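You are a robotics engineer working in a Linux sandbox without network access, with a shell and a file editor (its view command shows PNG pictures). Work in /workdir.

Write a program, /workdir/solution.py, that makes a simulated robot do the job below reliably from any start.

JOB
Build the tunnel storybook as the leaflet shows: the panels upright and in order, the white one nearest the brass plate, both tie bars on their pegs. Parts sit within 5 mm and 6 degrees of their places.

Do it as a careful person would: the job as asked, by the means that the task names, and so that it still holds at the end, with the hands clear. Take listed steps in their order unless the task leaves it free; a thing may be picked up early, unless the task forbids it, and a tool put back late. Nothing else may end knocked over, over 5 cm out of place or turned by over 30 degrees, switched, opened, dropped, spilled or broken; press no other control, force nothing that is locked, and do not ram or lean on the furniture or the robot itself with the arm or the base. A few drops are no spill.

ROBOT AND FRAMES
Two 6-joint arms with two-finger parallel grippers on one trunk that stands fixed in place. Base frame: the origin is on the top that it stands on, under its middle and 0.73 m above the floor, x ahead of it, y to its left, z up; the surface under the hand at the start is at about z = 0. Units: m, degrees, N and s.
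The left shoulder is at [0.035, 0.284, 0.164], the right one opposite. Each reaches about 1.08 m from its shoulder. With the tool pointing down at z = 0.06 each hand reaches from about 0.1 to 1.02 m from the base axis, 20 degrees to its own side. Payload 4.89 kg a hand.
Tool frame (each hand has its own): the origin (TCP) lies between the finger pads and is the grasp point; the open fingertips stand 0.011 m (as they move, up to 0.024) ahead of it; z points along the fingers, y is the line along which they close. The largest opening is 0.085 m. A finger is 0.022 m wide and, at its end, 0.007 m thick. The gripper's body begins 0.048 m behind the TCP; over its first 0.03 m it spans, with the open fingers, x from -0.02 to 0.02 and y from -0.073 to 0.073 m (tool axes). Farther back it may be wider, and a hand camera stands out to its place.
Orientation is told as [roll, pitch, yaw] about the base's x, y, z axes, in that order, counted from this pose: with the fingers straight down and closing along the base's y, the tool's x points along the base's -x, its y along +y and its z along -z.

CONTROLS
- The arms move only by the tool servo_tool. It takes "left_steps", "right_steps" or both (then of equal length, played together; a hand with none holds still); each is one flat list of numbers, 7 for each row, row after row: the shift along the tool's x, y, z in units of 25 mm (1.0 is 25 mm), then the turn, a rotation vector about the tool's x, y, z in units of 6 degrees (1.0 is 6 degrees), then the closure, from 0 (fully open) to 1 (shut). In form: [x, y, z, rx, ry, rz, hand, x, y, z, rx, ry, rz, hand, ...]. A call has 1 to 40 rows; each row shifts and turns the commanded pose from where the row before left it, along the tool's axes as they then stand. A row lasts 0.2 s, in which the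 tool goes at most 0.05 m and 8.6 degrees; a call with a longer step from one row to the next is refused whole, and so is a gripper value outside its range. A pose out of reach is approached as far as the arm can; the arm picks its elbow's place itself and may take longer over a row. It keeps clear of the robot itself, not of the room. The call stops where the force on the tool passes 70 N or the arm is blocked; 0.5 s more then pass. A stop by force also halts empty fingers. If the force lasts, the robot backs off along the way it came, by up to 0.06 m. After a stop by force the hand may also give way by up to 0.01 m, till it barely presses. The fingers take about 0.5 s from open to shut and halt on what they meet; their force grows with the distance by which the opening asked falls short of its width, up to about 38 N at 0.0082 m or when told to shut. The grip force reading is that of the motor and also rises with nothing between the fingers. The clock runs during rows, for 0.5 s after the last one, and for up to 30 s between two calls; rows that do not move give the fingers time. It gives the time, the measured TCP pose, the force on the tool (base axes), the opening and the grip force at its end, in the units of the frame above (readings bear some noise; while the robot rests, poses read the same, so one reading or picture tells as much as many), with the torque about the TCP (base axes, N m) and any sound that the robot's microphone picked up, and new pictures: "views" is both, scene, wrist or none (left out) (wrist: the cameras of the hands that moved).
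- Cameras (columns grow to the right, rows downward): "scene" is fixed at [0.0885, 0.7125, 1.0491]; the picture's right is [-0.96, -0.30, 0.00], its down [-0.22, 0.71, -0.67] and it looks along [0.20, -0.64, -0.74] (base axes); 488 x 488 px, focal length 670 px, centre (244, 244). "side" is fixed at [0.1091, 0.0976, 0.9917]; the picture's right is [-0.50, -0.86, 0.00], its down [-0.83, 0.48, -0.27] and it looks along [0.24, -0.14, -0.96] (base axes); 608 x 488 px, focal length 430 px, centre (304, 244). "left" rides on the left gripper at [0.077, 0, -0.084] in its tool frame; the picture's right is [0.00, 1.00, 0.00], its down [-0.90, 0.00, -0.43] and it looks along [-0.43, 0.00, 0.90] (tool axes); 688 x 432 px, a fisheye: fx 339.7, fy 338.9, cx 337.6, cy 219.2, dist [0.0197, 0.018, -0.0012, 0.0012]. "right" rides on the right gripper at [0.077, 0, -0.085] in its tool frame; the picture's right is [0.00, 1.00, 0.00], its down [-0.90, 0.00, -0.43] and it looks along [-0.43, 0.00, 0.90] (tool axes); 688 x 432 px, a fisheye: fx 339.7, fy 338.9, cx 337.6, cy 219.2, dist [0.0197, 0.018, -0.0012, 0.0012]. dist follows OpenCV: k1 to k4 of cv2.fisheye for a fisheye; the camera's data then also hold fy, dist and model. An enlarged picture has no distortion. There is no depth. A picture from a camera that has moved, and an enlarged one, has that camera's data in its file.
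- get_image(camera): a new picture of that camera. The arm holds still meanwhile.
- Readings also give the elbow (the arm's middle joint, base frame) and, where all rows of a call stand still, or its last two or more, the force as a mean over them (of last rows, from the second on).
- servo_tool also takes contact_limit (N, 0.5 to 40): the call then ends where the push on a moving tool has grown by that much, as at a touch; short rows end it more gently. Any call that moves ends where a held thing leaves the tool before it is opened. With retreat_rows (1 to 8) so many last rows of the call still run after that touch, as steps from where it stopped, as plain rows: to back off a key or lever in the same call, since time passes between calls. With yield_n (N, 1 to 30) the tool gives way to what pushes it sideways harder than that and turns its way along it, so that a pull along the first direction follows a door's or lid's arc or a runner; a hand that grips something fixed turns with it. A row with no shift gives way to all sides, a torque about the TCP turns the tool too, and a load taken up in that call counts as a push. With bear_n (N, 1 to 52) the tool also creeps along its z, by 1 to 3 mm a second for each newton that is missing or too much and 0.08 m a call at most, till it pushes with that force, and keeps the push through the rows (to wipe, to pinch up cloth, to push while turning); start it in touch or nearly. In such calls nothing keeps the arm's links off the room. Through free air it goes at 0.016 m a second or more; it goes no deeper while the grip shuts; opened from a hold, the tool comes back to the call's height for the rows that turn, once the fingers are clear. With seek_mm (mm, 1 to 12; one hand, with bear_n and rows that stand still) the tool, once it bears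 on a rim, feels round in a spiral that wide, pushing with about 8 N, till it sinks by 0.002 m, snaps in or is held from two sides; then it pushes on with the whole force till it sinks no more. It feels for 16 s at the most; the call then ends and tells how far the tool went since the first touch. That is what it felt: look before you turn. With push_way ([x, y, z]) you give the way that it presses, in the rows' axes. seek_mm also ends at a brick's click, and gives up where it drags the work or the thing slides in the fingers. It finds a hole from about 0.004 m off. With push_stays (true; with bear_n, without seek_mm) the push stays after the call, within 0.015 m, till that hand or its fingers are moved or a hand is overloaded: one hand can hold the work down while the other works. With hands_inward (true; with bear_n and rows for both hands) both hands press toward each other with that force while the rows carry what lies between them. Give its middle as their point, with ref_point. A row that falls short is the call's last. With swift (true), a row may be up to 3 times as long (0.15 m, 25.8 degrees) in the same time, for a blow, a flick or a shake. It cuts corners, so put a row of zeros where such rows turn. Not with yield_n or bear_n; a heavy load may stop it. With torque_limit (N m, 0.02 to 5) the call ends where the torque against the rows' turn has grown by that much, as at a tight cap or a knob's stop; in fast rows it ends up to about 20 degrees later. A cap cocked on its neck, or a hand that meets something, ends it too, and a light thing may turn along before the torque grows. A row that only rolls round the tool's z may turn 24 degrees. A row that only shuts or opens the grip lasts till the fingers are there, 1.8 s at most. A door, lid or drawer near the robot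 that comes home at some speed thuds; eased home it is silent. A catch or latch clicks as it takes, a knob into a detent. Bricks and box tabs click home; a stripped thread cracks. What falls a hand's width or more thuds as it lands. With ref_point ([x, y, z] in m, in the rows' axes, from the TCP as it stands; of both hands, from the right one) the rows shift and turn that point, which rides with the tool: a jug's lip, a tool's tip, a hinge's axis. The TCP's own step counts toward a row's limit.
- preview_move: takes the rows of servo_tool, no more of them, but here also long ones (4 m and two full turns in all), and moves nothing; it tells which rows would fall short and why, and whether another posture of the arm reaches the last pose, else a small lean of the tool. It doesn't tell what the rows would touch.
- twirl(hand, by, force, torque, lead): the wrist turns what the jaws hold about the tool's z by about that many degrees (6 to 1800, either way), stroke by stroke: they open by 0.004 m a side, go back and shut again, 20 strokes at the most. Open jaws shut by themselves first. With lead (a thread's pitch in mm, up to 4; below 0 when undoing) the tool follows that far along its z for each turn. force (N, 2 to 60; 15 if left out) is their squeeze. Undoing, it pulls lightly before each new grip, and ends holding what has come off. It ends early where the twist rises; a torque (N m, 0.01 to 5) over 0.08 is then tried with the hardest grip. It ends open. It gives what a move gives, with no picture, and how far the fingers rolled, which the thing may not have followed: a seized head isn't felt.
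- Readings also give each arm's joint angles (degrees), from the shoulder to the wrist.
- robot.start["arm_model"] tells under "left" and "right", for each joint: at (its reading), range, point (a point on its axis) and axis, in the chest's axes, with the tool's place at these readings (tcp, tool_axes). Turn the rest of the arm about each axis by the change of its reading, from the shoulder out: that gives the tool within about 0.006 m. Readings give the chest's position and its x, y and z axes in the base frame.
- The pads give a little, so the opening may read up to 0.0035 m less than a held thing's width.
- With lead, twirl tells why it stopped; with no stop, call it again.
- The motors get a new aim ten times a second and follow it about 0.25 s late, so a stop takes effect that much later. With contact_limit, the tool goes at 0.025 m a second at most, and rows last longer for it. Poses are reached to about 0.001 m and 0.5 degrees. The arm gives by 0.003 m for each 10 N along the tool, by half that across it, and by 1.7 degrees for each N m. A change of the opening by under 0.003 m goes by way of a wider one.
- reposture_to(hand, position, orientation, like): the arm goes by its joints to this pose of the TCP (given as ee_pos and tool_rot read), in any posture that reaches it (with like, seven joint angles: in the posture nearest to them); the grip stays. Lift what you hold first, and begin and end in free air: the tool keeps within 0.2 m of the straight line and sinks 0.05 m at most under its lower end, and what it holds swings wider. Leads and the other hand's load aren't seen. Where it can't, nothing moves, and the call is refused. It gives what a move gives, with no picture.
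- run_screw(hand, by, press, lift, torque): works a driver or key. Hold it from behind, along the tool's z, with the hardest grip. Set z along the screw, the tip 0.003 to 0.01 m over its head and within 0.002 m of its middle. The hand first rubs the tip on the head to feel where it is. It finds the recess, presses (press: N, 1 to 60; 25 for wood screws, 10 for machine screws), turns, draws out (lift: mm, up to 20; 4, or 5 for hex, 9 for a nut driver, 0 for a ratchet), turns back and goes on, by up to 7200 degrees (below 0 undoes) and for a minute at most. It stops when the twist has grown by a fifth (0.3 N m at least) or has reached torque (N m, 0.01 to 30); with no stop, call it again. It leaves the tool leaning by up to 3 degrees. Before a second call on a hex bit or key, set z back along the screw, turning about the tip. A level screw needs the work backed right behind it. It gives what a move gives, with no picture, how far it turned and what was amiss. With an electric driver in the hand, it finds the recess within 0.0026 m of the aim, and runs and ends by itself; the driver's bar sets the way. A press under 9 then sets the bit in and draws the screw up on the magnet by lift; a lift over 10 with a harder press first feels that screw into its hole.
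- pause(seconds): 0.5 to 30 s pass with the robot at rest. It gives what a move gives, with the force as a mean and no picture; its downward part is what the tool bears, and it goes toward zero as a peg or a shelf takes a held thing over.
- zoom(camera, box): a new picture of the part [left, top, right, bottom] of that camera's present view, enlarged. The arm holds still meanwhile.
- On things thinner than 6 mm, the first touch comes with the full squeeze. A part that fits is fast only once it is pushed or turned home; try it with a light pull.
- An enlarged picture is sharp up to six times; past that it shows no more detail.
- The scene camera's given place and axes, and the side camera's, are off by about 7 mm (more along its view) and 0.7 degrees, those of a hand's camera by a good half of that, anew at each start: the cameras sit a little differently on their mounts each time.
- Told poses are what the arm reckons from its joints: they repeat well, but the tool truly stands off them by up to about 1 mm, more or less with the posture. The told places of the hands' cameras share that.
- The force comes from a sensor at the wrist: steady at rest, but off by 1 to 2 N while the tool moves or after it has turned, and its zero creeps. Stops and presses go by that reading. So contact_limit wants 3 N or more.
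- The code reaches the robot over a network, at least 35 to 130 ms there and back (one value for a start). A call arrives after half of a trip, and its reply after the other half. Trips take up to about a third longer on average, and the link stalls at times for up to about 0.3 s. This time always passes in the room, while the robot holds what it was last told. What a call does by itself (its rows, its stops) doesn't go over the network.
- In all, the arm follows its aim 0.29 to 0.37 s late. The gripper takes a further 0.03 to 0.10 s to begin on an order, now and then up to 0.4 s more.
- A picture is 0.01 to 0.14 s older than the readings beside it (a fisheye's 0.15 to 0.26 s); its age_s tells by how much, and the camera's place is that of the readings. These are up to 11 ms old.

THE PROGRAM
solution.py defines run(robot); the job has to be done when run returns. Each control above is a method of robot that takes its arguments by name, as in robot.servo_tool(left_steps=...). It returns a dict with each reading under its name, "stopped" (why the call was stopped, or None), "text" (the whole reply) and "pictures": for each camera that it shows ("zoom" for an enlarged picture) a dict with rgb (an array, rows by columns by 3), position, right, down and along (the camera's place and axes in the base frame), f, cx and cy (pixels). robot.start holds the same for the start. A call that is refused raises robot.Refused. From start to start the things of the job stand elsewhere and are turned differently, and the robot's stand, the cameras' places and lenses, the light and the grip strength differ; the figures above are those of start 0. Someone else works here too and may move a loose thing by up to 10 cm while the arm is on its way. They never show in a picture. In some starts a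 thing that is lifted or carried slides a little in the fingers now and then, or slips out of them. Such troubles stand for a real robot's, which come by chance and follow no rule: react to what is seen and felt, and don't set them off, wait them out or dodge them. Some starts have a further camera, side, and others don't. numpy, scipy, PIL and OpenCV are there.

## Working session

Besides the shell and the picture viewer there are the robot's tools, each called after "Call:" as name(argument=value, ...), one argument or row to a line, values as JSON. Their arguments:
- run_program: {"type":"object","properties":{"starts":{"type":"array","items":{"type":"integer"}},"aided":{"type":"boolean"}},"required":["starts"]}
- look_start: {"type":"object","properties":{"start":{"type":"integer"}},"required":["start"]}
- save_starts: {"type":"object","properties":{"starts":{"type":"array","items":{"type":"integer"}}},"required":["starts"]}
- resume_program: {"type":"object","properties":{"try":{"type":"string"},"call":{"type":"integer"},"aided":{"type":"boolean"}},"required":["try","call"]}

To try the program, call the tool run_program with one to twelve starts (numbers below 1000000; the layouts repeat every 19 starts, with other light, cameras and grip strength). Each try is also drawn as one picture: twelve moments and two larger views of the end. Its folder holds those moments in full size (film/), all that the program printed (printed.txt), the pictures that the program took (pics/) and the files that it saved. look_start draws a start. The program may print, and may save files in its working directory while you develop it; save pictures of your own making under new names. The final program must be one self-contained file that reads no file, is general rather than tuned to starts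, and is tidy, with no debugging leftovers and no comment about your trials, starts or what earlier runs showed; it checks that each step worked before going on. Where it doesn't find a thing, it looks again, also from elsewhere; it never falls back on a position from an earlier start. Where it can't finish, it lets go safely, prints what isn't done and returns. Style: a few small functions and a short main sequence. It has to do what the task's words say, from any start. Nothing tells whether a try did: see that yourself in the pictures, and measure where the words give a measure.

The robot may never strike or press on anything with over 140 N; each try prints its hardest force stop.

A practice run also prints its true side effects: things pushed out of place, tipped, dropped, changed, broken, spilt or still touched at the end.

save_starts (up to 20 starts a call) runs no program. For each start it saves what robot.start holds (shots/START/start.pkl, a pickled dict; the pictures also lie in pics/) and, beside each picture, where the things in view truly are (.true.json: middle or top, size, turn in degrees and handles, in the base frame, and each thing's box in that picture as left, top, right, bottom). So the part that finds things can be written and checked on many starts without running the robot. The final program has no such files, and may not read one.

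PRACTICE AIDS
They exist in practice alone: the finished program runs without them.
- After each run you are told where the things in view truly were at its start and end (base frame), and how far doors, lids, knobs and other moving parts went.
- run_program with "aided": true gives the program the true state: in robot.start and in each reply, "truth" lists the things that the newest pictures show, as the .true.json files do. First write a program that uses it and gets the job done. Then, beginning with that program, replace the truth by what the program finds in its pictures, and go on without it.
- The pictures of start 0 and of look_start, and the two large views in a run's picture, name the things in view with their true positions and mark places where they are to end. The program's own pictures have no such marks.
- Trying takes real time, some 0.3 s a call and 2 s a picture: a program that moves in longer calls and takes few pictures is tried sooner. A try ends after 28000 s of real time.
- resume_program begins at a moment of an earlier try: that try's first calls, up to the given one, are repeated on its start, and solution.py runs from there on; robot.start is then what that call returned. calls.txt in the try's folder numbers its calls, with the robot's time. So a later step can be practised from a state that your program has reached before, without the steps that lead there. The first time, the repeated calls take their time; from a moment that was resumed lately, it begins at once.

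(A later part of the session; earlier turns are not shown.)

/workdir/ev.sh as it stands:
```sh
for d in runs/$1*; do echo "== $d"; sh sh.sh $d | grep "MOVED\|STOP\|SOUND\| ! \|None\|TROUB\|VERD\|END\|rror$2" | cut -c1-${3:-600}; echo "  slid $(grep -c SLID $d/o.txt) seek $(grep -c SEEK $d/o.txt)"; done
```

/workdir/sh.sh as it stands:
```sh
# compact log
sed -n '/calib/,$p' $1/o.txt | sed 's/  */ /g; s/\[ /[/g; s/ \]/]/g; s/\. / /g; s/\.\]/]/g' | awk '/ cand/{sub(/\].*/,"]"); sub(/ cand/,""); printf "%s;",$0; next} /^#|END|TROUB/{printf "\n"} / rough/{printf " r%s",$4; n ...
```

```bash
cd /workdir; sh ev.sh 015 '\|^#.*bar\|SEEK\|SLID'
```

```text
== runs/015_start0
# 28 front tie bar | r0.81 f0.99 seen 31 [1.1 0.9 0.1 0.1 0] | grip [-0 -0 1] | r0.70 f0.95 held 38 [-0.7 0.2 0.2] err [0.5 -0.3 -0.1 0.1 0] | touch 1 5.6 | r0.74 f0.99 seen 45 [1.1 0.3 -0 0.1 0] |
# 45 left side | r0.75 f0.87 seen 48 [0.8 0.4 -0.1 0.5 3] | grip [-0 -0 1] | SLID 53 [-0.6 0.1 -1 -0.4 -3] w 14.0 z 0.277 | r0.78 f0.82 held 55 [-0.5 -0.4 -0] err [-0.1 -0.5 0.8 -0.2 0] | touch 1 6.0 | r0.68 f0.80 seen 62 [0 -0.7 0.4 -0.1 1] |
# 62 right side | r0.79 f0.85 seen 65 [1.4 0.2 -0.1 0.2 3] | grip [0 0 -1] | SLID 69 [-2.3 0.5 -1.3 -0.3 -3] w 14.0 z 0.117 | SLID 71 [-1.5 0.3 -0.6 0.1 -0] w 14.0 z 0.277 | r0.76 f0.83 held 72 [-2.1 -0.1 0] err [-0.6 -0.3 0.5 -0.1 0] | touch 1 6.1 | r0.69 f0.83 seen 79 [-0.3 1.3 0.5 -0 0] |
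# 198 white panel | r0.62 f0.84 seen 201 [0.5 -0.6 0 -0.5 0] | grip [0 0 -1] | r0.70 f0.67 held 208 [9.1 2.2 -5.5] err [14.9 -0.1 0.7 -0.2 0] | SLID 209 [-0.8 -0.2 0 0.2 -5] w 1.6 z 0.235 | SLID 210 [-2.3 0.3 0 0.2 -8] w 2.0 z 0.214 | touch 1 102.7 | SLID 211 [-3.8 0 0.5 0.4 -19] w 2.0 z 0.203 | SEEK : [-0.0005, 0.0077, -0.0092] |c | touch 1 90.9 | r0.71 f0.84 held 214 [-9.9 8.3 10.8] err [-1.8 -0 9.1 -0.5 21] | SLID 215 [-5.2 -0.3 1.4 -0 -1] w 2.0 z 0.227 | touch 1 22.7 | r0.79 f0.99 seen 221 [2.5 0.2 0.5 0.2 0] |
# 221 back tie bar | r0.73 f0.97 seen 224 [1.1 0 0.1 0.4 0] | grip [17 -8 -1] | r0.72 f0.96 held 246 [-1.1 1 0.5] err [-0.5 -0.4 0.5 -0.1 0] | touch 1 5.4 | r0.74 f0.98 seen 253 [1.2 0.1 0.5 -0.2 0] |
# 253 front tie bar | r0.72 f0.98 seen 256 [1.1 0.5 0.1 0.1 0] | grip [0 0 -1] | r0.69 f0.70 held 263 [-6.6 2.2 -1.2] err [-5.4 0.3 1.9 -0.2 0] | touch 1 20.6 | SEEK : [-0.0003, -0.0047, -0.0142] | | touch 1 6.2 | r0.74 f0.97 seen 272 [1.1 0.5 0.5 0.1 0] |VERDICT OK 2.0 [] |
END calls 272 t 419.7 real 493 cpu 47 |
  slid 7 seek 2
== runs/015_start17
# 28 back tie bar | r0.80 f0.99 seen 31 [-0.2 0 0.1 -0.5 0] | grip [-0 -0 1] | r0.73 f0.91 held 38 [1.5 0.4 0.8] err [1.3 -0.5 0.5 -0.3 0] | touch 1 5.5 | r0.73 f0.98 seen 45 [-0.1 0.1 0.1 -0 0] |
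# 45 left side | r0.73 f0.86 seen 48 [-0.7 -0.3 -0.1 0.2 3] | grip [-0 -0 1] | SLID 52 [1.1 0.7 -0.7 -0.1 -3] w 14.0 z 0.117 | r0.66 f0.77 held 55 [1.7 -0.4 0.2] err [0.6 -0.6 0.9 -0 0] | touch 1 5.7 | r0.68 f0.86 seen 62 [0.6 0.4 0.7 0.1 0] |
# 62 right side | r0.80 f0.85 seen 65 [-0.1 -0.5 -0.1 -0.2 3] | grip [0 0 -1] | SLID 69 [-0.7 0.8 -1.2 0.5 -3] w 14.0 z 0.117 | SLID 70 [-0.7 2.7 -24.2 -0.4 -1] w 13.299999999999999 z 0.277 | r0.47 f0.52 held 72 [-3.9 -11.9 1.5] err [-4.8 -2 11.8 0.1 1] | touch 1 37.2 | SLID 75 [0.2 1.2 -23.7 -0.3 -5] w 13.299999999999999 z 0.162 | SEEK : [-0.0046, -0.0009, -0.0065] | | touch 1 29.6 | r0.72 f0.85 held 78 [3.4 -10.8 -3.3] err [-0.7 -0.7 1.2 0.3 6] | SLID 79 [0.7 0.4 -24.4 -0.2 -1] w 13.299999999999999 z 0.183 | touch 1 6.2 | r0.71 f0.83 seen 85 [-0.8 -1.1 0.7 0.1 0] |
# 85 orange panel | r0.68 f0.91 seen 88 [-0.5 -0.9 0 0.1 0] | grip [0 0 -1] | SLID 93 [0.2 0.5 -3 -0 -1] w 2.0999999999999996 z 0.259 | r0.78 f0.74 held 95 [2.6 -9.6 1.5] err [0.9 -0.3 -6.3 -0.1 0] | touch 1 7.3 | r0.68 f0.97 seen 102 [-0.1 -0.2 0.7 -0 0] |
# 102 red panel | r0.72 f0.92 seen 105 [-1 -1.5 -0 -0.2 0] | grip [0 0 -1] | r0.72 f0.74 held 112 [-2 -10.3 -2.5] err [-1.6 -0.5 -10 -0.3 0] | SLID 114 [1.9 0.5 -2.4 -0.2 -1] w 2.0999999999999996 z 0.129 | touch 1 6.0 | r0.63 f0.95 seen 119 [-0.9 -0.6 0.7 0 0] |
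# 136 pink panel | r0.75 f0.90 seen 139 [-0.2 -1.5 0 -0.2 0] | grip [0 0 -1] | r0.76 f0.94 held 146 [-0.8 0.1 -9.1] err [6.3 -0.8 2.5 -0.1 0] | SLID 147 [-0.6 0.6 -2.2 0.1 -9] w 2.0999999999999996 z 0.236 | SLID 148 [-2.9 0.9 -2.8 0.2 -14] w 2.0999999999999996 z 0.212 | touch 1 98.7 | SLID 149 [-9.6 1 -0.1 -0.8 -37] w 2.0999999999999996 z 0.212 | SEEK : [0.0002, 0.0099, -0.0272] |ch | SLID 150 [-21.1 1.1 9.3 -1.1 -66] w 2.0999999999999996 z 0.140 | touch 1 26.7 | r0.56 f0.52 held 152 [-4.9 4.5 4.6] err [17.9 -0.6 -6.6 0.6 66] | SLID 153 [-21.6 1.1 9 0.2 -53] w 2.0999999999999996 z 0.232 | SLID
TROUBLE the hand cannot get at it |
END calls 162 t 300.8 real 333 cpu 39 |
  slid 14 seek 3
== runs/015_start4
# 28 back tie bar | r0.69 f0.99 seen 31 [-1.4 0.2 0.1 0.4 0] | grip [-0 -0 1] | r0.76 f0.90 held 38 [0.6 -0.6 0.8] err [-0.9 0.3 -0.6 -0.1 1] | touch 1 4.8 | r0.70 f0.99 seen 45 [-1 -0.1 0.1 -0.2 0] |
# 45 left side | r0.78 f0.81 seen 48 [-0.8 -0.4 -0.2 -0.3 3] | grip [-0 -0 1] | SLID 53 [0.2 0.4 -1.5 0.2 -3] w 14.0 z 0.277 | r0.66 f0.77 held 55 [0.4 -0.8 0.3] err [0.2 0.3 0.1 -0 1] | touch 1 6.2 | r0.67 f0.82 seen 62 [0.5 1.1 0.2 -0.1 0] |
# 62 right side | r0.65 f0.78 seen 65 [-0.4 -0.2 -0.2 -0.4 3] | grip [0 -8 -1] | SLID 69 [0.7 0.4 -1 0.3 -3] w 14.0 z 0.118 | r0.69 f0.84 held 72 [0.9 -1.7 0.3] err [-0.4 -0.7 -0.6 0 0] | touch 1 5.2 | r0.63 f0.80 seen 79 [0.5 0.1 0.2 -0.2 1] |
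# 215 back tie bar | r0.70 f0.98 seen 218 [-1 -0.2 0.1 -0.2 0] | grip [-0 -0 1] | r0.65 f0.83 held 225 [2.7 1.6 0.2] err [2.4 0.4 1.9 -0.2 0] | SLID 227 [0.5 0.1 -0.1 0.2 -4] w 14.0 z 0.164 | touch 1 18.9 | SLID 228 [0.2 0.1 -0.3 0.4 -0] w 14.0 z 0.152 | SEEK : [-0.0005, -0.0001, -0.0089] | | touch 1 7.0 | r0.65 f0.94 seen 234 [-0.6 -0 0.2 -0.5 0] |
# 234 front tie bar | r0.74 f0.95 seen 237 [-0.4 -0.9 0.1 -0.4 0] | grip [-0 -0 1] | r0.74 f0.76 held 244 [2.2 1.7 -0.3] err [1.3 -0.2 2 -0.3 0] | touch 1 7.3 | r0.70 f0.95 seen 251 [-0.9 -0.1 0.3 -0.2 0] |VERDICT OK 2.1 [] |
END calls 251 t 403.9 real 437 cpu 47 |
  slid 4 seek 1
== runs/015_start6
# 28 back tie bar | r0.83 f1.00 seen 31 [-0.9 0.6 0.1 -0.4 0] | ! 181 choose_grip the hand cannot get at it |
TROUBLE the hand cannot get at it |
END calls 182 t 64.8 real 163 cpu 29 |
  slid 0 seek 0
```

```bash
cd /workdir && ls && wc -l src/* && cat mk.sh sh.sh ev.sh
```

```text
X.npy
base.py
c1.py
c2.py
c3.py
c4.py
ed.py
ev.sh
lst.py
lst2.py
mk.sh
mos.py
motion.py
off.py
old
pics
runs
sh.sh
shots
show.py
solution.py
src
start0
t1.py
t2.py
t3.py
t4.py
t5.py
t6.py
vis.py
y_main.txt
  140 src/a_head.py
  208 src/b_vision.py
  118 src/c_arm.py
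  132 src/d_job.py
  192 src/e_build.py
    9 src/y_test.py
   92 src/z_debug.py
  891 total
cd /workdir; if [ "$1" = final ]; then cat src/[a-x]_*.py > solution.py; else cat src/[a-z]_*.py > solution.py; fi; python -c "import solution"
# compact log
sed -n '/calib/,$p' $1/o.txt | sed 's/  */ /g; s/\[ /[/g; s/ \]/]/g; s/\. / /g; s/\.\]/]/g' | awk '/ cand/{sub(/\].*/,"]"); sub(/ cand/,""); printf "%s;",$0; next} /^#|END|TROUB/{printf "\n"} / rough/{printf " r%s",$4; next} / fine/{printf " f%s",$3; next} {printf "%s |",$0}'; echo
for d in runs/$1*; do echo "== $d"; sh sh.sh $d | grep "MOVED\|STOP\|SOUND\| ! \|None\|TROUB\|VERD\|END\|rror$2" | cut -c1-${3:-600}; echo "  slid $(grep -c SLID $d/o.txt) seek $(grep -c SEEK $d/o.txt)"; done
```

```bash
cd /workdir && cat src/a_head.py src/b_vision.py
```

```text
"""Builds the tunnel storybook with the left arm, guided by its hand camera and its force sensor."""
import itertools
from collections import namedtuple

import cv2
import numpy as np
from numpy.linalg import inv, norm
from scipy.optimize import least_squares
from scipy.spatial.transform import Rotation

MM = 0.001


class Trouble(Exception):
    """A step did not work."""


# ---------------------------------------------------------------- poses (4 x 4 matrices; metres and degrees)

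def shift(x=0.0, y=0.0, z=0.0):
    pose = np.eye(4)
    pose[:3, 3] = x, y, z
    return pose


def turn(x=0.0, y=0.0, z=0.0):
    pose = np.eye(4)
    pose[:3, :3] = cv2.Rodrigues(np.radians([x, y, z]))[0]
    return pose


def frame(position, axes):
    return shift(*position) @ turn(*turn_of(np.transpose(axes)))


def turn_of(pose):
    return Rotation.from_matrix(pose[:3, :3]).as_rotvec(degrees=True)


def nudge(six):
    """A small change of pose: a shift in mm and a turn in degrees."""
    return shift(*np.multiply(six[:3], MM)) @ turn(*six[3:])


def difference(pose, other):
    """The nudge that leads from one pose to the other."""
    change = inv(pose) @ other
    return np.r_[change[:3, 3] / MM, turn_of(change)]


def apply(pose, points):
    return np.asarray(points) @ pose[:3, :3].T + pose[:3, 3]


def raised(pose, height):
    return shift(z=max(0, height - pose[2, 3])) @ pose


def tool_at(x, y, z, pitch=0.0, yaw=0.0):
    return shift(x, y, z) @ turn(z=yaw) @ turn(y=pitch) @ DOWN


DOWN = turn(y=180)


# ---------------------------------------------------------------- the kit and the hand
# A part's frame lies in the middle of its top, with x along it, y to its front and z up.
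# A shape is a list of convex pieces, each given by its corners (written in mm).

def block(xs, ys, zs):
    return np.array(list(itertools.product(xs, ys, zs)), float) * MM


def pleat(x):
    corners = np.vstack([block((x - 6.6, x + 6.6), [2.4], (-94, -6)), block((x - 4, x + 4), [2.4], [0]),
                         block((x - 2.9, x + 2.9), [11.6], (-94, -6)), block((x - 1.6, x + 1.6), [10.6], [0])])
    return np.clip(corners, [-71 * MM, -1, -1], [71 * MM, 1, 1])


def ring(x, radius, z):
    return np.array([[x + radius * np.cos(a), radius * np.sin(a), z] for a in np.arange(10) * np.pi / 5]) * MM


def peg(x):
    return np.vstack([ring(x, 2.5, 0), ring(x, 2.5, 9), ring(x, 1, 14)])


def fingers(opening):
    """The fingers' shape in the tool's frame, at an opening in mm."""
    gap, back = opening / 2, 13 * (opening / 85) ** 3
    sections = [(11.5, gap, gap + 8, 12, 24), (11.5, gap, gap + 14, -20, 12), (20, gap + 2.5, gap + 27, -35, -20),
                (20, gap + 2.5, gap / 2 + 48, -50, -35), (20, gap / 2 + 5, gap / 4 + 64, -80, -50)]
    return [block((-x, x), (side * inner, side * outer), (root - back, tip - back))
            for side in (-1, 1) for x, inner, outer, root, tip in sections]


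WRIST = [block((-45, 45), (-45, 45), (-160, -80)), block((45, 105), (-45, 45), (-130, -72))]
PLINTH_TOP = [block((-78, 78), (-78, 78), [0])]
SLOTS = [block((-71.35, 71.35), (y - 2.47, y + 2.47), [0]) for y in (-63.25, 63.25)]
BRASS_PLATE = block(range(-71, -64, 2), range(-25, 26, 5), [0])

# In mm: the size; how high the top is where the part is laid out; where the fingertips go; the opening of the
# fingers as they come and as they let go.
Kind = namedtuple('Kind', 'shape length width height top grip opening release entry')
PLINTH = Kind(PLINTH_TOP + SLOTS, 156, 156, 26, 32, None, None, None, None)
SIDE = Kind([block((-71, 71), (-2.4, 2.4), (-112, 0)), block((-69.5, 69.5), (-1.4, 1.4), (-114, -112)),
             *map(pleat, (-67, *range(-51, 52, 17), 67)), peg(-65), peg(65)], 142, 14, 114, 119, (4.6, -26), 38, 26, 20)
PANEL = Kind([np.vstack([block((-55.5, 55.5), (-1.15, 1.15), (-92, 0)), block((-59.3, 59.3), (-1.15, 1.15), (-87, -5))]),
              block((-55.5, 55.5), (-1.15, 1.15), [0])], 118, 2.3, 92, 97, (0, -22), 22, 6, 94)
BAR = Kind([block((-74, 74), (-7, 7), (-10, 0)), block((-74, 74), (-7, 7), [0]), ring(-63.25, 3.3, 0),
            ring(63.25, 3.3, 0)], 148, 14, 10, 10, (0, -8.5), 28, 22, 14)
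LEAFLET = [block((-280, 280), (-100, 0), (0, 300))]  # from the middle of its foot, along its sloping face
LEAFLET_SLOPE = 27

LEAFLET_ORDER = ['orange', 'red', 'blue', 'pink', 'teal', 'yellow', 'green', 'white']  # back to front

# Each paint's hue as (log red/green, log blue/green), less that of the table.
HUES = {'orange': (0.42, -0.62), 'red': (0.85, 0.1), 'blue': (-0.36, 0.8), 'pink': (0.43, 0.47),
        'teal': (-0.75, 0.19), 'yellow': (0.1, -0.8), 'green': (-0.74, -0.24), 'white': (-0.1, 0.19),
        'black': (-0.16, 0.32)}


class Part:
    """A part of the kit: `place` is where it belongs in the plinth's frame, `pose` where it was last seen."""

    def __init__(self, name, kind, colour, place=None):
        self.name, self.kind, self.colour, self.place = name, kind, colour, place
        self.pose, self.built = None, False


def leaflet_parts():
    """The parts in the order of the leaflet's steps. The plinth's x points away from its brass plate."""
    return ([Part(name + ' side', SIDE, 'black', nudge([0, y, 94, 0, 0, yaw]))
             for name, y, yaw in (('left', 63.25, 180), ('right', -63.25, 0))]
            + [Part(colour + ' panel', PANEL, colour, nudge([59.5 - 17 * groove, 0, 92, 0, 0, 90]))
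               for groove, colour in enumerate(LEAFLET_ORDER)]
            + [Part(name + ' tie bar', BAR, 'brown', nudge([x, 0, 104, 0, 0, 90]))
               for name, x in (('back', 65), ('front', -65))])




# ---------------------------------------------------------------- pictures

def sample(image, pixels):
    """The image's values at an array of pixel positions."""
    at = pixels.reshape(len(pixels), -1, 2).astype(np.float32)
    values = cv2.remap(image, at, None, cv2.INTER_LINEAR, borderMode=cv2.BORDER_REPLICATE)
    return values.reshape(pixels.shape[:-1] + image.shape[2:])


def span(reach, step):
    return np.arange(-reach, reach + step / 2, step)


def ramp(value, zero, one):
    return np.clip((value - zero) / (one - zero), 0, 1)


def told_pose(data):
    return frame(data['position'], [data['right'], data['down'], data['along']])


def project(data, camera, points):
    """The pixels at which a camera with this lens data and this pose sees the points."""
    local = apply(inv(camera), points)
    scale = 1 / np.maximum(local[..., 2:], MM)
    if data.get('model') == 'fisheye':
        radius = np.maximum(norm(local[..., :2], axis=-1, keepdims=True), 1e-9)
        angle = np.arctan2(radius, local[..., 2:])
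        scale = angle * np.polyval([*data['dist'][::-1], 1], angle ** 2) / radius
    return local[..., :2] * scale * [data['f'], data.get('fy', data['f'])] + [data['cx'] - 0.5, data['cy'] - 0.5]


def hidden(viewpoint, points, things):
    """Which points lie behind a piece of these (shape, pose) pairs."""
    behind = np.zeros(points.shape[:-1], bool)
    for shape, pose in things:
        origin = apply(inv(pose), viewpoint)
        slopes = np.float32(1 / np.moveaxis(apply(inv(pose), points) - origin + 1e-12, -1, 0))
        for piece in shape:
            ends = np.float32([piece.min(axis=0), piece.max(axis=0)] - origin)
            first, second = (np.einsum('i,i...->i...', end, slopes) for end in ends)
            enter, leave = np.minimum(first, second).max(axis=0), np.maximum(first, second).min(axis=0)
            behind |= (enter < leave) & (enter > 0) & (enter < 0.995)
    return behind


def hue_and_light(rgb):
    logs = np.log(cv2.GaussianBlur(np.float32(rgb), (0, 0), 0.7) + 8)
    return logs[..., ::2] - logs[..., 1:2], logs.mean(axis=2)


class Picture:
    """A picture with its camera's pose and what stands in its view; hue and light are relative to the table's."""

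    def __init__(self, data, camera, table_hue, things):
        self.data, self.camera, self.things = data, camera, things
        hue, light = hue_and_light(data['rgb'])
        self.hue = hue - np.float32(table_hue)
        self.light = light - np.average(light, weights=(self.likeness('table') + 0.001) * np.exp(2 * light))
        self.tone = np.dstack([self.hue, 0.6 * self.light])

    def project(self, points):
        return project(self.data, self.camera, points)

    def shows(self, points):
        pixels = self.project(points)
        inside = np.all((pixels > 3) & (pixels < np.array(self.light.shape[::-1]) - 4), axis=-1)
        return inside & ~hidden(self.camera[:3, 3], points, self.things)

    def likeness(self, colour):
        """For each pixel, from 0 to 1, how much it looks like that colour."""
        strength = norm(self.hue, axis=2)
        if colour == 'table':
            return ramp(strength, 0.2, 0.1)
        if colour == 'brown':
            redness = self.hue @ np.float32([0.85, 0.53])
            return ramp(redness, 0.02, 0.07) * ramp(redness, 0.3, 0.2) * ramp(strength, 0.45, 0.3)
        paint = np.float32(HUES[colour])
        along = self.hue @ paint / (paint @ paint)
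        aside = self.hue @ np.float32([-paint[1], paint[0]]) / norm(paint)
        alike = ramp(along, 0.1, 0.6) * np.exp(-(aside / (0.05 + 0.15 * strength)) ** 2)
        if colour == 'white':
            alike *= ramp(self.light, -0.7, -0.3) * ramp(along, 2.2, 1.6)
        if colour == 'black':
            alike *= ramp(self.light, 0.1, -0.25) * ramp(along, 1.7, 1.3)
        return alike


# ---------------------------------------------------------------- finding things in a plan of the table

CELL = 2 * MM
PLAN = np.stack(np.meshgrid(np.arange(-0.04, 0.76, CELL), np.arange(-0.72, 0.44, CELL), [0.0], indexing='ij'),
                axis=-1)[:, :, 0]


def plan_view(pictures, colour, height):
    """Where the pictures agree that something of this colour lies at this height."""
    points = PLAN + [0, 0, height]
    total, count = 0, 0
    for picture in pictures:
        shown = picture.shows(points)
        total = total + shown * np.log(sample(picture.likeness(colour), picture.project(points)) + 0.1)
        count = count + shown
    return np.float32((np.exp(total / np.maximum(count, 1)) - 0.1) * np.minimum(count / min(2, len(pictures)), 1))


def patch_mean(plan, length, width, yaw):
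    """The plan's mean over a turned rectangle (sizes in mm) around each cell."""
    reach = int(np.hypot(length / 2, width / 2) * MM / CELL) + 2
    x, y = np.mgrid[-reach:reach + 1, -reach:reach + 1] * CELL / MM
    cos, sin = np.cos(np.radians(yaw)), np.sin(np.radians(yaw))
    kernel = (ramp(abs(x * cos + y * sin), length / 2 + 1, length / 2 - 1)
              * ramp(abs(y * cos - x * sin), width / 2 + 1, width / 2 - 1))
    return cv2.filter2D(plan, -1, np.float32(kernel / kernel.sum()), borderType=cv2.BORDER_CONSTANT)


def find_patches(plan, allowed, length, width):
    """The poses of the three rectangles that stand out most in the allowed part of the plan, best first."""
    score, heading = np.zeros_like(plan), np.zeros_like(plan)
    share = length * width / ((length + 24) * (width + 24))
    for yaw in range(0, 180, 3):
        inner, outer = patch_mean(plan, length, width, yaw), patch_mean(plan, length + 24, width + 24, yaw)
        contrast = allowed * (inner - outer) / (1 - share)
        heading[contrast > score] = yaw
        score = np.maximum(score, contrast)
    poses = []
    while len(poses) < 3 and score.max() > 0.1:
        cell = np.unravel_index(score.argmax(), score.shape)
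        poses.append(shift(*PLAN[cell]) @ turn(z=heading[cell]))
        local = apply(inv(poses[-1]), PLAN)[..., :2] / MM
        score[np.all(abs(local) < [length * 0.8, width / 2 + 14], axis=-1)] = 0
    return poses


# ---------------------------------------------------------------- fitting a shape's outline to a picture

def outline(picture, shape, pose):
    """Points on the shape's visible outline and marks, in its frame, and their outward directions in the picture."""
    rows, covered = [], np.zeros(picture.light.shape, np.uint8)
    for piece in shape:
        pixels = picture.project(apply(pose, piece))
        hull = cv2.convexHull(np.float32(pixels), returnPoints=False)[:, 0]
        solid = np.ptp(piece[:, 2]) > 0
        if solid:
            cv2.fillConvexPoly(covered, np.int32(np.clip(pixels[hull], -1e5, 1e5) * 16), 1, shift=4)
        for a, b in zip(hull, np.roll(hull, -1)):
            (right, down), length = pixels[b] - pixels[a], norm(pixels[b] - pixels[a])
            rows += [[*point, down / length, -right / length, solid]
                     for point in np.linspace(piece[a], piece[b], int(1.6 * np.sqrt(length)))[1:-1]]
    points, normals, solid = np.split(np.reshape(rows, (-1, 6)), [3, 5], axis=1)
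    outside = picture.project(apply(pose, points)) + 2.5 * normals
    keep = picture.shows(apply(pose, points)) & (sample(covered, outside) * solid[:, 0] == 0)
    if keep.sum() < 15:
        raise Trouble('the camera has no view of it')
    return points[keep], normals[keep]


def nearest_edges(picture, pixels, normals, reach):
    """The clearest edge within `reach` pixels across each outline point, and a weight for its contrast."""
    steps = np.arange(-reach - 1, reach + 1.1, 0.25)
    lines = pixels[:, None] + normals[:, None] * steps[:, None]
    tangents = normals[:, None, ::-1] * [1, -1]
    profile = np.mean([sample(picture.tone, lines + tangents * k) for k in (-1.5, 0, 1.5)], axis=0)
    contrast = norm(profile[:, 8:] - profile[:, :-8], axis=2)
    best = (contrast * (1 - 0.3 * (steps[4:-4] / reach) ** 2)).argmax(axis=1)
    weights = ramp(contrast[np.arange(len(best)), best], 0.02, 0.08)
    return pixels + normals * steps[4:-4][best, None], weights


def rough_fit(picture, shape, pose, colour, ranges, steps):
    """Searches ever more finely for the pose with the colour inside its outline and contrast across it."""
    points, normals = outline(picture, shape, pose)
    layers = np.float32(np.dstack([picture.tone, picture.likeness(colour)]))
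    pixels_per_mm = picture.data['f'] * MM / norm(apply(pose, points) - picture.camera[:3, 3], axis=1, keepdims=True)

    def score(nudges, margin):
        poses = np.array([pose @ nudge(six) for six in nudges])
        pixels = picture.project(points @ poses[:, :3, :3].transpose(0, 2, 1) + poses[:, None, :3, 3])
        change = sample(layers, pixels - margin * normals) - sample(layers, pixels + margin * normals)
        return (ramp(norm(change[..., :3], axis=2), 0.03, 0.25) + change[..., 3]).mean(axis=1) / 2

    nudges = np.array(list(itertools.product(*map(span, ranges, steps))))
    around = np.array(list(itertools.product(*map(span, np.minimum(ranges, steps), steps))))
    for scale in (1, 0.5, 0.25):
        margin = np.maximum(2, scale * pixels_per_mm)
        scores = np.concatenate([score(some, margin) for some in np.array_split(nudges, len(nudges) // 1000 + 1)])
        order = np.argsort(0.002 * norm(nudges, axis=1) - scores)
        best, nudges = nudges[order[0]], np.unique(np.vstack(nudges[order[:30], None] + around * scale / 2), axis=0)
    return pose @ nudge(best), scores[order[0]]


def fine_fit(picture, shape, pose, leeway):
    """The pose that lays the outline on the picture's edges, and the share of the outline that has an edge."""
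    six = np.zeros(6)
    for reach in (7, 4, 2.5):
        points, normals = outline(picture, shape, pose @ nudge(six * leeway))

        def place(values):
            return picture.project(apply(pose @ nudge(values * leeway), points))

        def misses(values):
            return ((place(values) - edges) * normals).sum(axis=1)

        edges, weights = nearest_edges(picture, place(six), normals, reach)
        six = least_squares(lambda values: np.r_[weights * np.tanh(misses(values) * 3 / reach), values], six).x
    return pose @ nudge(six * leeway), np.mean(weights * (abs(misses(six)) < 1.2))
```

```bash
cd /workdir && cat src/c_arm.py src/d_job.py
```

```text
# ---------------------------------------------------------------- the arm and its camera

class Arm:
    """Moves one arm. Rows are relative, so `pose` keeps track of the pose that was last commanded."""

    def __init__(self, robot, name):
        self.robot, self.name, self.reply, self.closure = robot, name, robot.start, 0.0
        self.root = np.add(robot.start['arm_model'][name]['point'][0], robot.start['chest position'])
        self.pose = self.measured()

    def measured(self):
        roll, pitch, yaw = self.reply[self.name + '_tool_rot']
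        return shift(*self.reply[self.name + '_ee_pos']) @ turn(z=yaw) @ turn(y=pitch) @ turn(x=roll) @ DOWN

    def opening(self):
        return self.reply[self.name + '_gripper_width'] / MM

    def holds(self):
        return self.closure == 1 and self.opening() > 1

    def posture(self, pose):
        """The first joint's angle, how far the arm stretches and how far the last joint turns."""
        wrist, offset = apply(pose, [0, 0, -0.242]) - self.root, np.copysign(0.134, self.root[1])
        bearing = np.arctan2(wrist[1], wrist[0]) + np.arcsin(np.clip(offset / norm(wrist[:2]), -1, 1))
        across = np.array([-np.sin(bearing), np.cos(bearing), 0])
        link = np.cross(pose[:3, 2], across)
        link /= norm(link)
        twist = np.arccos(np.clip(-pose[:3, 0] @ link, -1, 1))
        return np.degrees(bearing), norm(wrist - 0.1 * link + offset * across), np.degrees(twist)

    def numbers(self, pose):
        """Position, lean and yaw, with the yaw counted so that no path crosses the last joint's stop."""
        axis = np.cross([0, 0, -1], pose[:3, 2])
        lean = axis * np.degrees(np.arctan2(norm(axis), -pose[2, 2])) / max(norm(axis), 1e-9)
        yaw, bearing = turn_of(turn(*-lean) @ pose @ DOWN)[2], self.posture(pose)[0]
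        return np.r_[pose[:3, 3], lean[:2], (yaw - bearing + 180) % 360 - 180 + bearing]

    def path(self, goals, step, swing):
        poses = [self.pose]
        for goal in goals:
            a, b = self.numbers(poses[-1]), self.numbers(goal)
            count = int(max(norm(b[:3] - a[:3]) / step, norm(b[3:] - a[3:]) / swing)) + 1
            poses += [shift(*q[:3]) @ turn(*q[3:5]) @ turn(z=q[5]) @ DOWN for q in np.linspace(a, b, count + 1)[1:]]
        return poses

    def rows(self, poses):
        rows = [[*difference(a, b) / [25, 25, 25, 6, 6, 6], self.closure] for a, b in zip(poses, poses[1:])]
        return {self.name + '_steps': np.ravel(rows).tolist()}

    def reaches(self, *goals):
        if any(stretch > 0.805 or twist > 168 for _, stretch, twist in map(self.posture, goals)):
            return False
        return 'every row is in reach' in self.robot.preview_move(**self.rows(self.path(goals, 0.15, 30)))['text']

    def play(self, poses, **options):
        """Goes through the poses; returns why the arm stopped early, or None."""
        self.reply = self.robot.servo_tool(**self.rows(poses), **options)
        self.pose = self.measured() if self.reply['stopped'] else poses[-1]
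        return self.reply['stopped']

    def move(self, *goals, opening=None, step=0.04):
        if opening is not None:
            self.closure = 1 - opening / 85
        poses = self.path([*goals, goals[-1], goals[-1]], step, 7.5)
        for first in range(0, len(poses) - 1, 40):
            if self.play(poses[first:first + 41]):
                raise Trouble(self.reply['stopped'])
        miss = difference(self.pose, self.measured())
        self.pose = self.pose @ nudge(miss * (1 if norm(miss) > 2.5 else 0.25))

    def touch(self, goal, force):
        """Goes slowly to the goal; returns whether something stopped the hand on the way."""
        return bool(self.play(self.path([goal], 0.01, 3), contact_limit=force))

    def feel_round(self):
        """Bears down lightly and circles until what the hand holds sinks in; returns whether it did."""
        height = self.measured()[2, 3]
        self.play([self.pose] * 3, bear_n=10, seek_mm=5, push_way=(-self.pose[2, :3]).tolist())
        self.pose = self.measured()
        return self.pose[2, 3] < height - 3 * MM

    def open_to(self, opening):
        self.move(self.pose, opening=opening)


class Eye:
    """The hand's camera; `fix` corrects its told pose."""

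    def __init__(self, robot, arm):
        self.robot, self.arm, self.lens = robot, arm, robot.start['pictures'][arm.name]
        self.mount = inv(arm.pose) @ told_pose(self.lens)
        self.fix, self.table_hue = np.eye(4), None

    def develop(self, data, things):
        if self.table_hue is None:
            table = project(data, told_pose(data), PLAN[100:280:3, 200:460:3])
            self.table_hue = np.median(sample(hue_and_light(data['rgb'])[0], table), axis=(0, 1))
        tool = told_pose(data) @ inv(self.mount)
        return Picture(data, told_pose(data) @ self.fix, self.table_hue,
                       [(fingers(self.arm.opening() - 3), tool), *things])

    def tool_in(self, picture):
        return picture.camera @ inv(self.mount @ self.fix)

    def wide(self):
        return self.develop(self.robot.get_image(camera=self.arm.name)['pictures'][self.arm.name], [])

    def close_up(self, points, things=()):
        pixels = project(self.lens, self.arm.pose @ self.mount @ self.fix, points)
        box = np.clip([pixels.min(axis=0) - 35, pixels.max(axis=0) + 35], 0, self.lens['rgb'].shape[1::-1])
        reply = self.robot.zoom(camera=self.arm.name, box=box.astype(int).ravel().tolist())
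        return self.develop(reply['pictures']['zoom'], things)

    def aimed_at(self, point, distance, pitch, yaw):
        """The tool's pose from which the camera sees the point just above the fingertips."""
        return tool_at(*point, pitch, yaw) @ shift(*-apply(self.mount, [0, -0.15 * distance, distance]))


# ---------------------------------------------------------------- finding the plinth and the parts

OVERVIEWS = [(0.44, 0.15, 0.40, 15), (0.30, 0.02, 0.36, 5), (0.34, -0.12, 0.36, 28), (0.42, -0.24, 0.36, 15),
             (0.52, -0.08, 0.36, 35)]  # x, y, z, pitch
CLEAR_HEIGHT = 0.165  # what is carried passes over the book and the racks at this height


class Job:
    """The arm, its camera and what is known of the table."""

    def __init__(self, robot):
        self.arm, self.other_arm = Arm(robot, 'left'), Arm(robot, 'right')
        self.eye = Eye(robot, self.arm)
        self.plinth, self.parts = Part('plinth', PLINTH, 'brown'), leaflet_parts()

    def goal(self, part):
        return self.plinth.pose @ part.place

    def around(self, part):
        """The (shape, pose) pairs of all known things but this part."""
        return [(LEAFLET, self.leaflet)] + [(other.kind.shape, other.pose) for other in [self.plinth, *self.parts]
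                                            if other is not part and other.pose is not None]


def make_room(job):
    job.arm.move(raised(job.arm.pose, 0.40), tool_at(*OVERVIEWS[0]))
    job.other_arm.move(raised(job.other_arm.pose, 0.42), tool_at(0.42, -0.22, 0.6), tool_at(0.18, -0.115, 0.69, 0, 20))


def overview(job, yaw=0):
    pictures = []
    job.arm.open_to(85)
    for view in OVERVIEWS:
        if job.arm.reaches(tool_at(*view) @ turn(z=yaw)):
            job.arm.move(tool_at(*view) @ turn(z=yaw))
            pictures.append(job.eye.wide())
    return pictures


def footprint(part, margin):
    local = apply(inv(part.pose), PLAN)[..., :2] / MM
    return np.all(abs(local) < np.divide([part.kind.length, part.kind.width], 2) + margin, axis=-1)


def candidates(job, part, pictures):
    """Where the overview suggests that the part is, likeliest first, with its front toward the robot."""
    kind, height = part.kind, (part.kind.top - min(part.kind.height / 5, 5)) * MM
    allowed = np.ones(PLAN.shape[:2], bool)
    if part is not job.plinth:
        aside, ahead, _ = np.moveaxis(apply(inv(job.leaflet), PLAN), -1, 0)
        allowed = footprint(job.plinth, 330) & ~footprint(job.plinth, 12) & ((ahead > 0.01) | (abs(aside) > 0.24 - ahead))
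        for other in job.parts:
            if other is not part and other.pose is not None and (other.colour == part.colour or kind is BAR):
                allowed &= ~footprint(other, 12 if other.colour == part.colour else 25)
    poses = find_patches(plan_view(pictures, part.colour, height), allowed, kind.length, max(kind.width, 4))
    return [raised(pose, kind.top * MM) for pose in poses]


def fit_plinth(picture, pose):
    pose, _ = rough_fit(picture, PLINTH_TOP, pose, 'brown', [15, 15, 0, 0, 0, 4], [1.5, 1.5, 1, 1, 1, 1])
    pose = max((pose @ turn(z=yaw) for yaw in (0, 90, 180, 270)),
               key=lambda turned: sample(picture.light, picture.project(apply(turned, BRASS_PLATE))).mean())
    pose, _ = rough_fit(picture, PLINTH.shape, pose, 'brown', [6, 6, 9, 0, 0, 1], [1.5, 1.5, 3, 1, 1, 1])
    return fine_fit(picture, PLINTH.shape, pose, [5, 5, 5, 2, 2, 2])


def calibrate(job, guess):
    """Fits the camera's mounting error and the plinth's pose to views of the plinth from several sides."""
    eye, sights = job.eye, []
    for pitch, yaw, aside in ((25, 0, 50), (20, 80, 40), (0, 80, -40), (0, 0, -50), (0, 0, 50), (0, -90, 50),
                              (0, -90, -50), (25, -90, -40)):
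        job.arm.move(eye.aimed_at(guess[:3, 3], 0.27, pitch, yaw) @ shift(y=aside * MM))
        picture = eye.close_up(apply(guess, PLINTH_TOP[0]))
        pose, share = fit_plinth(picture, guess)
        if share > 0.5:
            sights.append((picture.camera, inv(picture.camera) @ pose))
            guess = shift(*pose[:2, 3], guess[2, 3]) @ turn(z=turn_of(pose)[2])

    def unpack(values):
        return nudge(values[:6]), guess @ nudge([*values[6:9], 0, 0, values[9]])

    def misses(values):
        fix, plinth = unpack(values)
        seen = [difference(plinth, camera @ fix @ pose) / [0.3, 0.3, 0.4, 0.25, 0.25, 0.1] for camera, pose in sights]
        return np.r_[np.ravel(seen), values / [4, 4, 4, 0.4, 0.4, 0.4, 20, 20, 1, 5]]

    if len(sights) < 6:
        raise Trouble('the plinth was not recognised')
    eye.fix, job.plinth.pose = unpack(least_squares(misses, np.zeros(10), loss='soft_l1').x)


def find_leaflet(job, pictures):
    """The leaflet's foot is the long straight edge behind the plinth at which the table's colour ends."""
    table = plan_view(pictures, 'table', 0)
    offset = PLAN - job.plinth.pose[:3, 3]
    behind = (offset[..., 0] > 0.1) & (abs(offset[..., 1]) < 0.25)
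    for foot in find_patches(np.roll(table, 2, axis=0) - np.roll(table, -2, axis=0), behind, 420, 6):
        return foot @ turn(x=LEAFLET_SLOPE)
    raise Trouble('the leaflet was not found')


def find_parts(job, pictures):
    job.pictures = pictures
    loose = [part for part in job.parts if not part.built]
    for part in loose:
        part.pose = None
    for part in loose:
        part.guesses = candidates(job, part, pictures)
        part.pose = part.guesses[0] if part.guesses else None


def survey(job):
    pictures = overview(job)
    calibrate(job, candidates(job, job.plinth, pictures)[0])
    for picture in pictures:
        picture.camera = picture.camera @ job.eye.fix
    job.leaflet = find_leaflet(job, pictures)
    find_parts(job, pictures)


def free_spot(job, bar):
    """A pose for the bar on the bare table, with room all round it."""
    free = ramp(plan_view(job.pictures, 'table', 0), 0.2, 0.5) * (PLAN[..., 0] > 0.08) * (PLAN[..., 1] > -0.28)
    for other in [job.plinth, *job.parts]:
        if other is not bar and other.pose is not None:
            free *= ~footprint(other, 35)
    middle = 0.1 * norm(PLAN - [0.2, 0, 0], axis=-1)
    scores = np.array([patch_mean(free, BAR.length + 40, BAR.width + 80, yaw) - middle for yaw in range(0, 180, 30)])
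    best, *cell = np.unravel_index(scores.argmax(), scores.shape)
    return shift(*PLAN[tuple(cell)][:2], BAR.top * MM) @ turn(z=30 * best)
```

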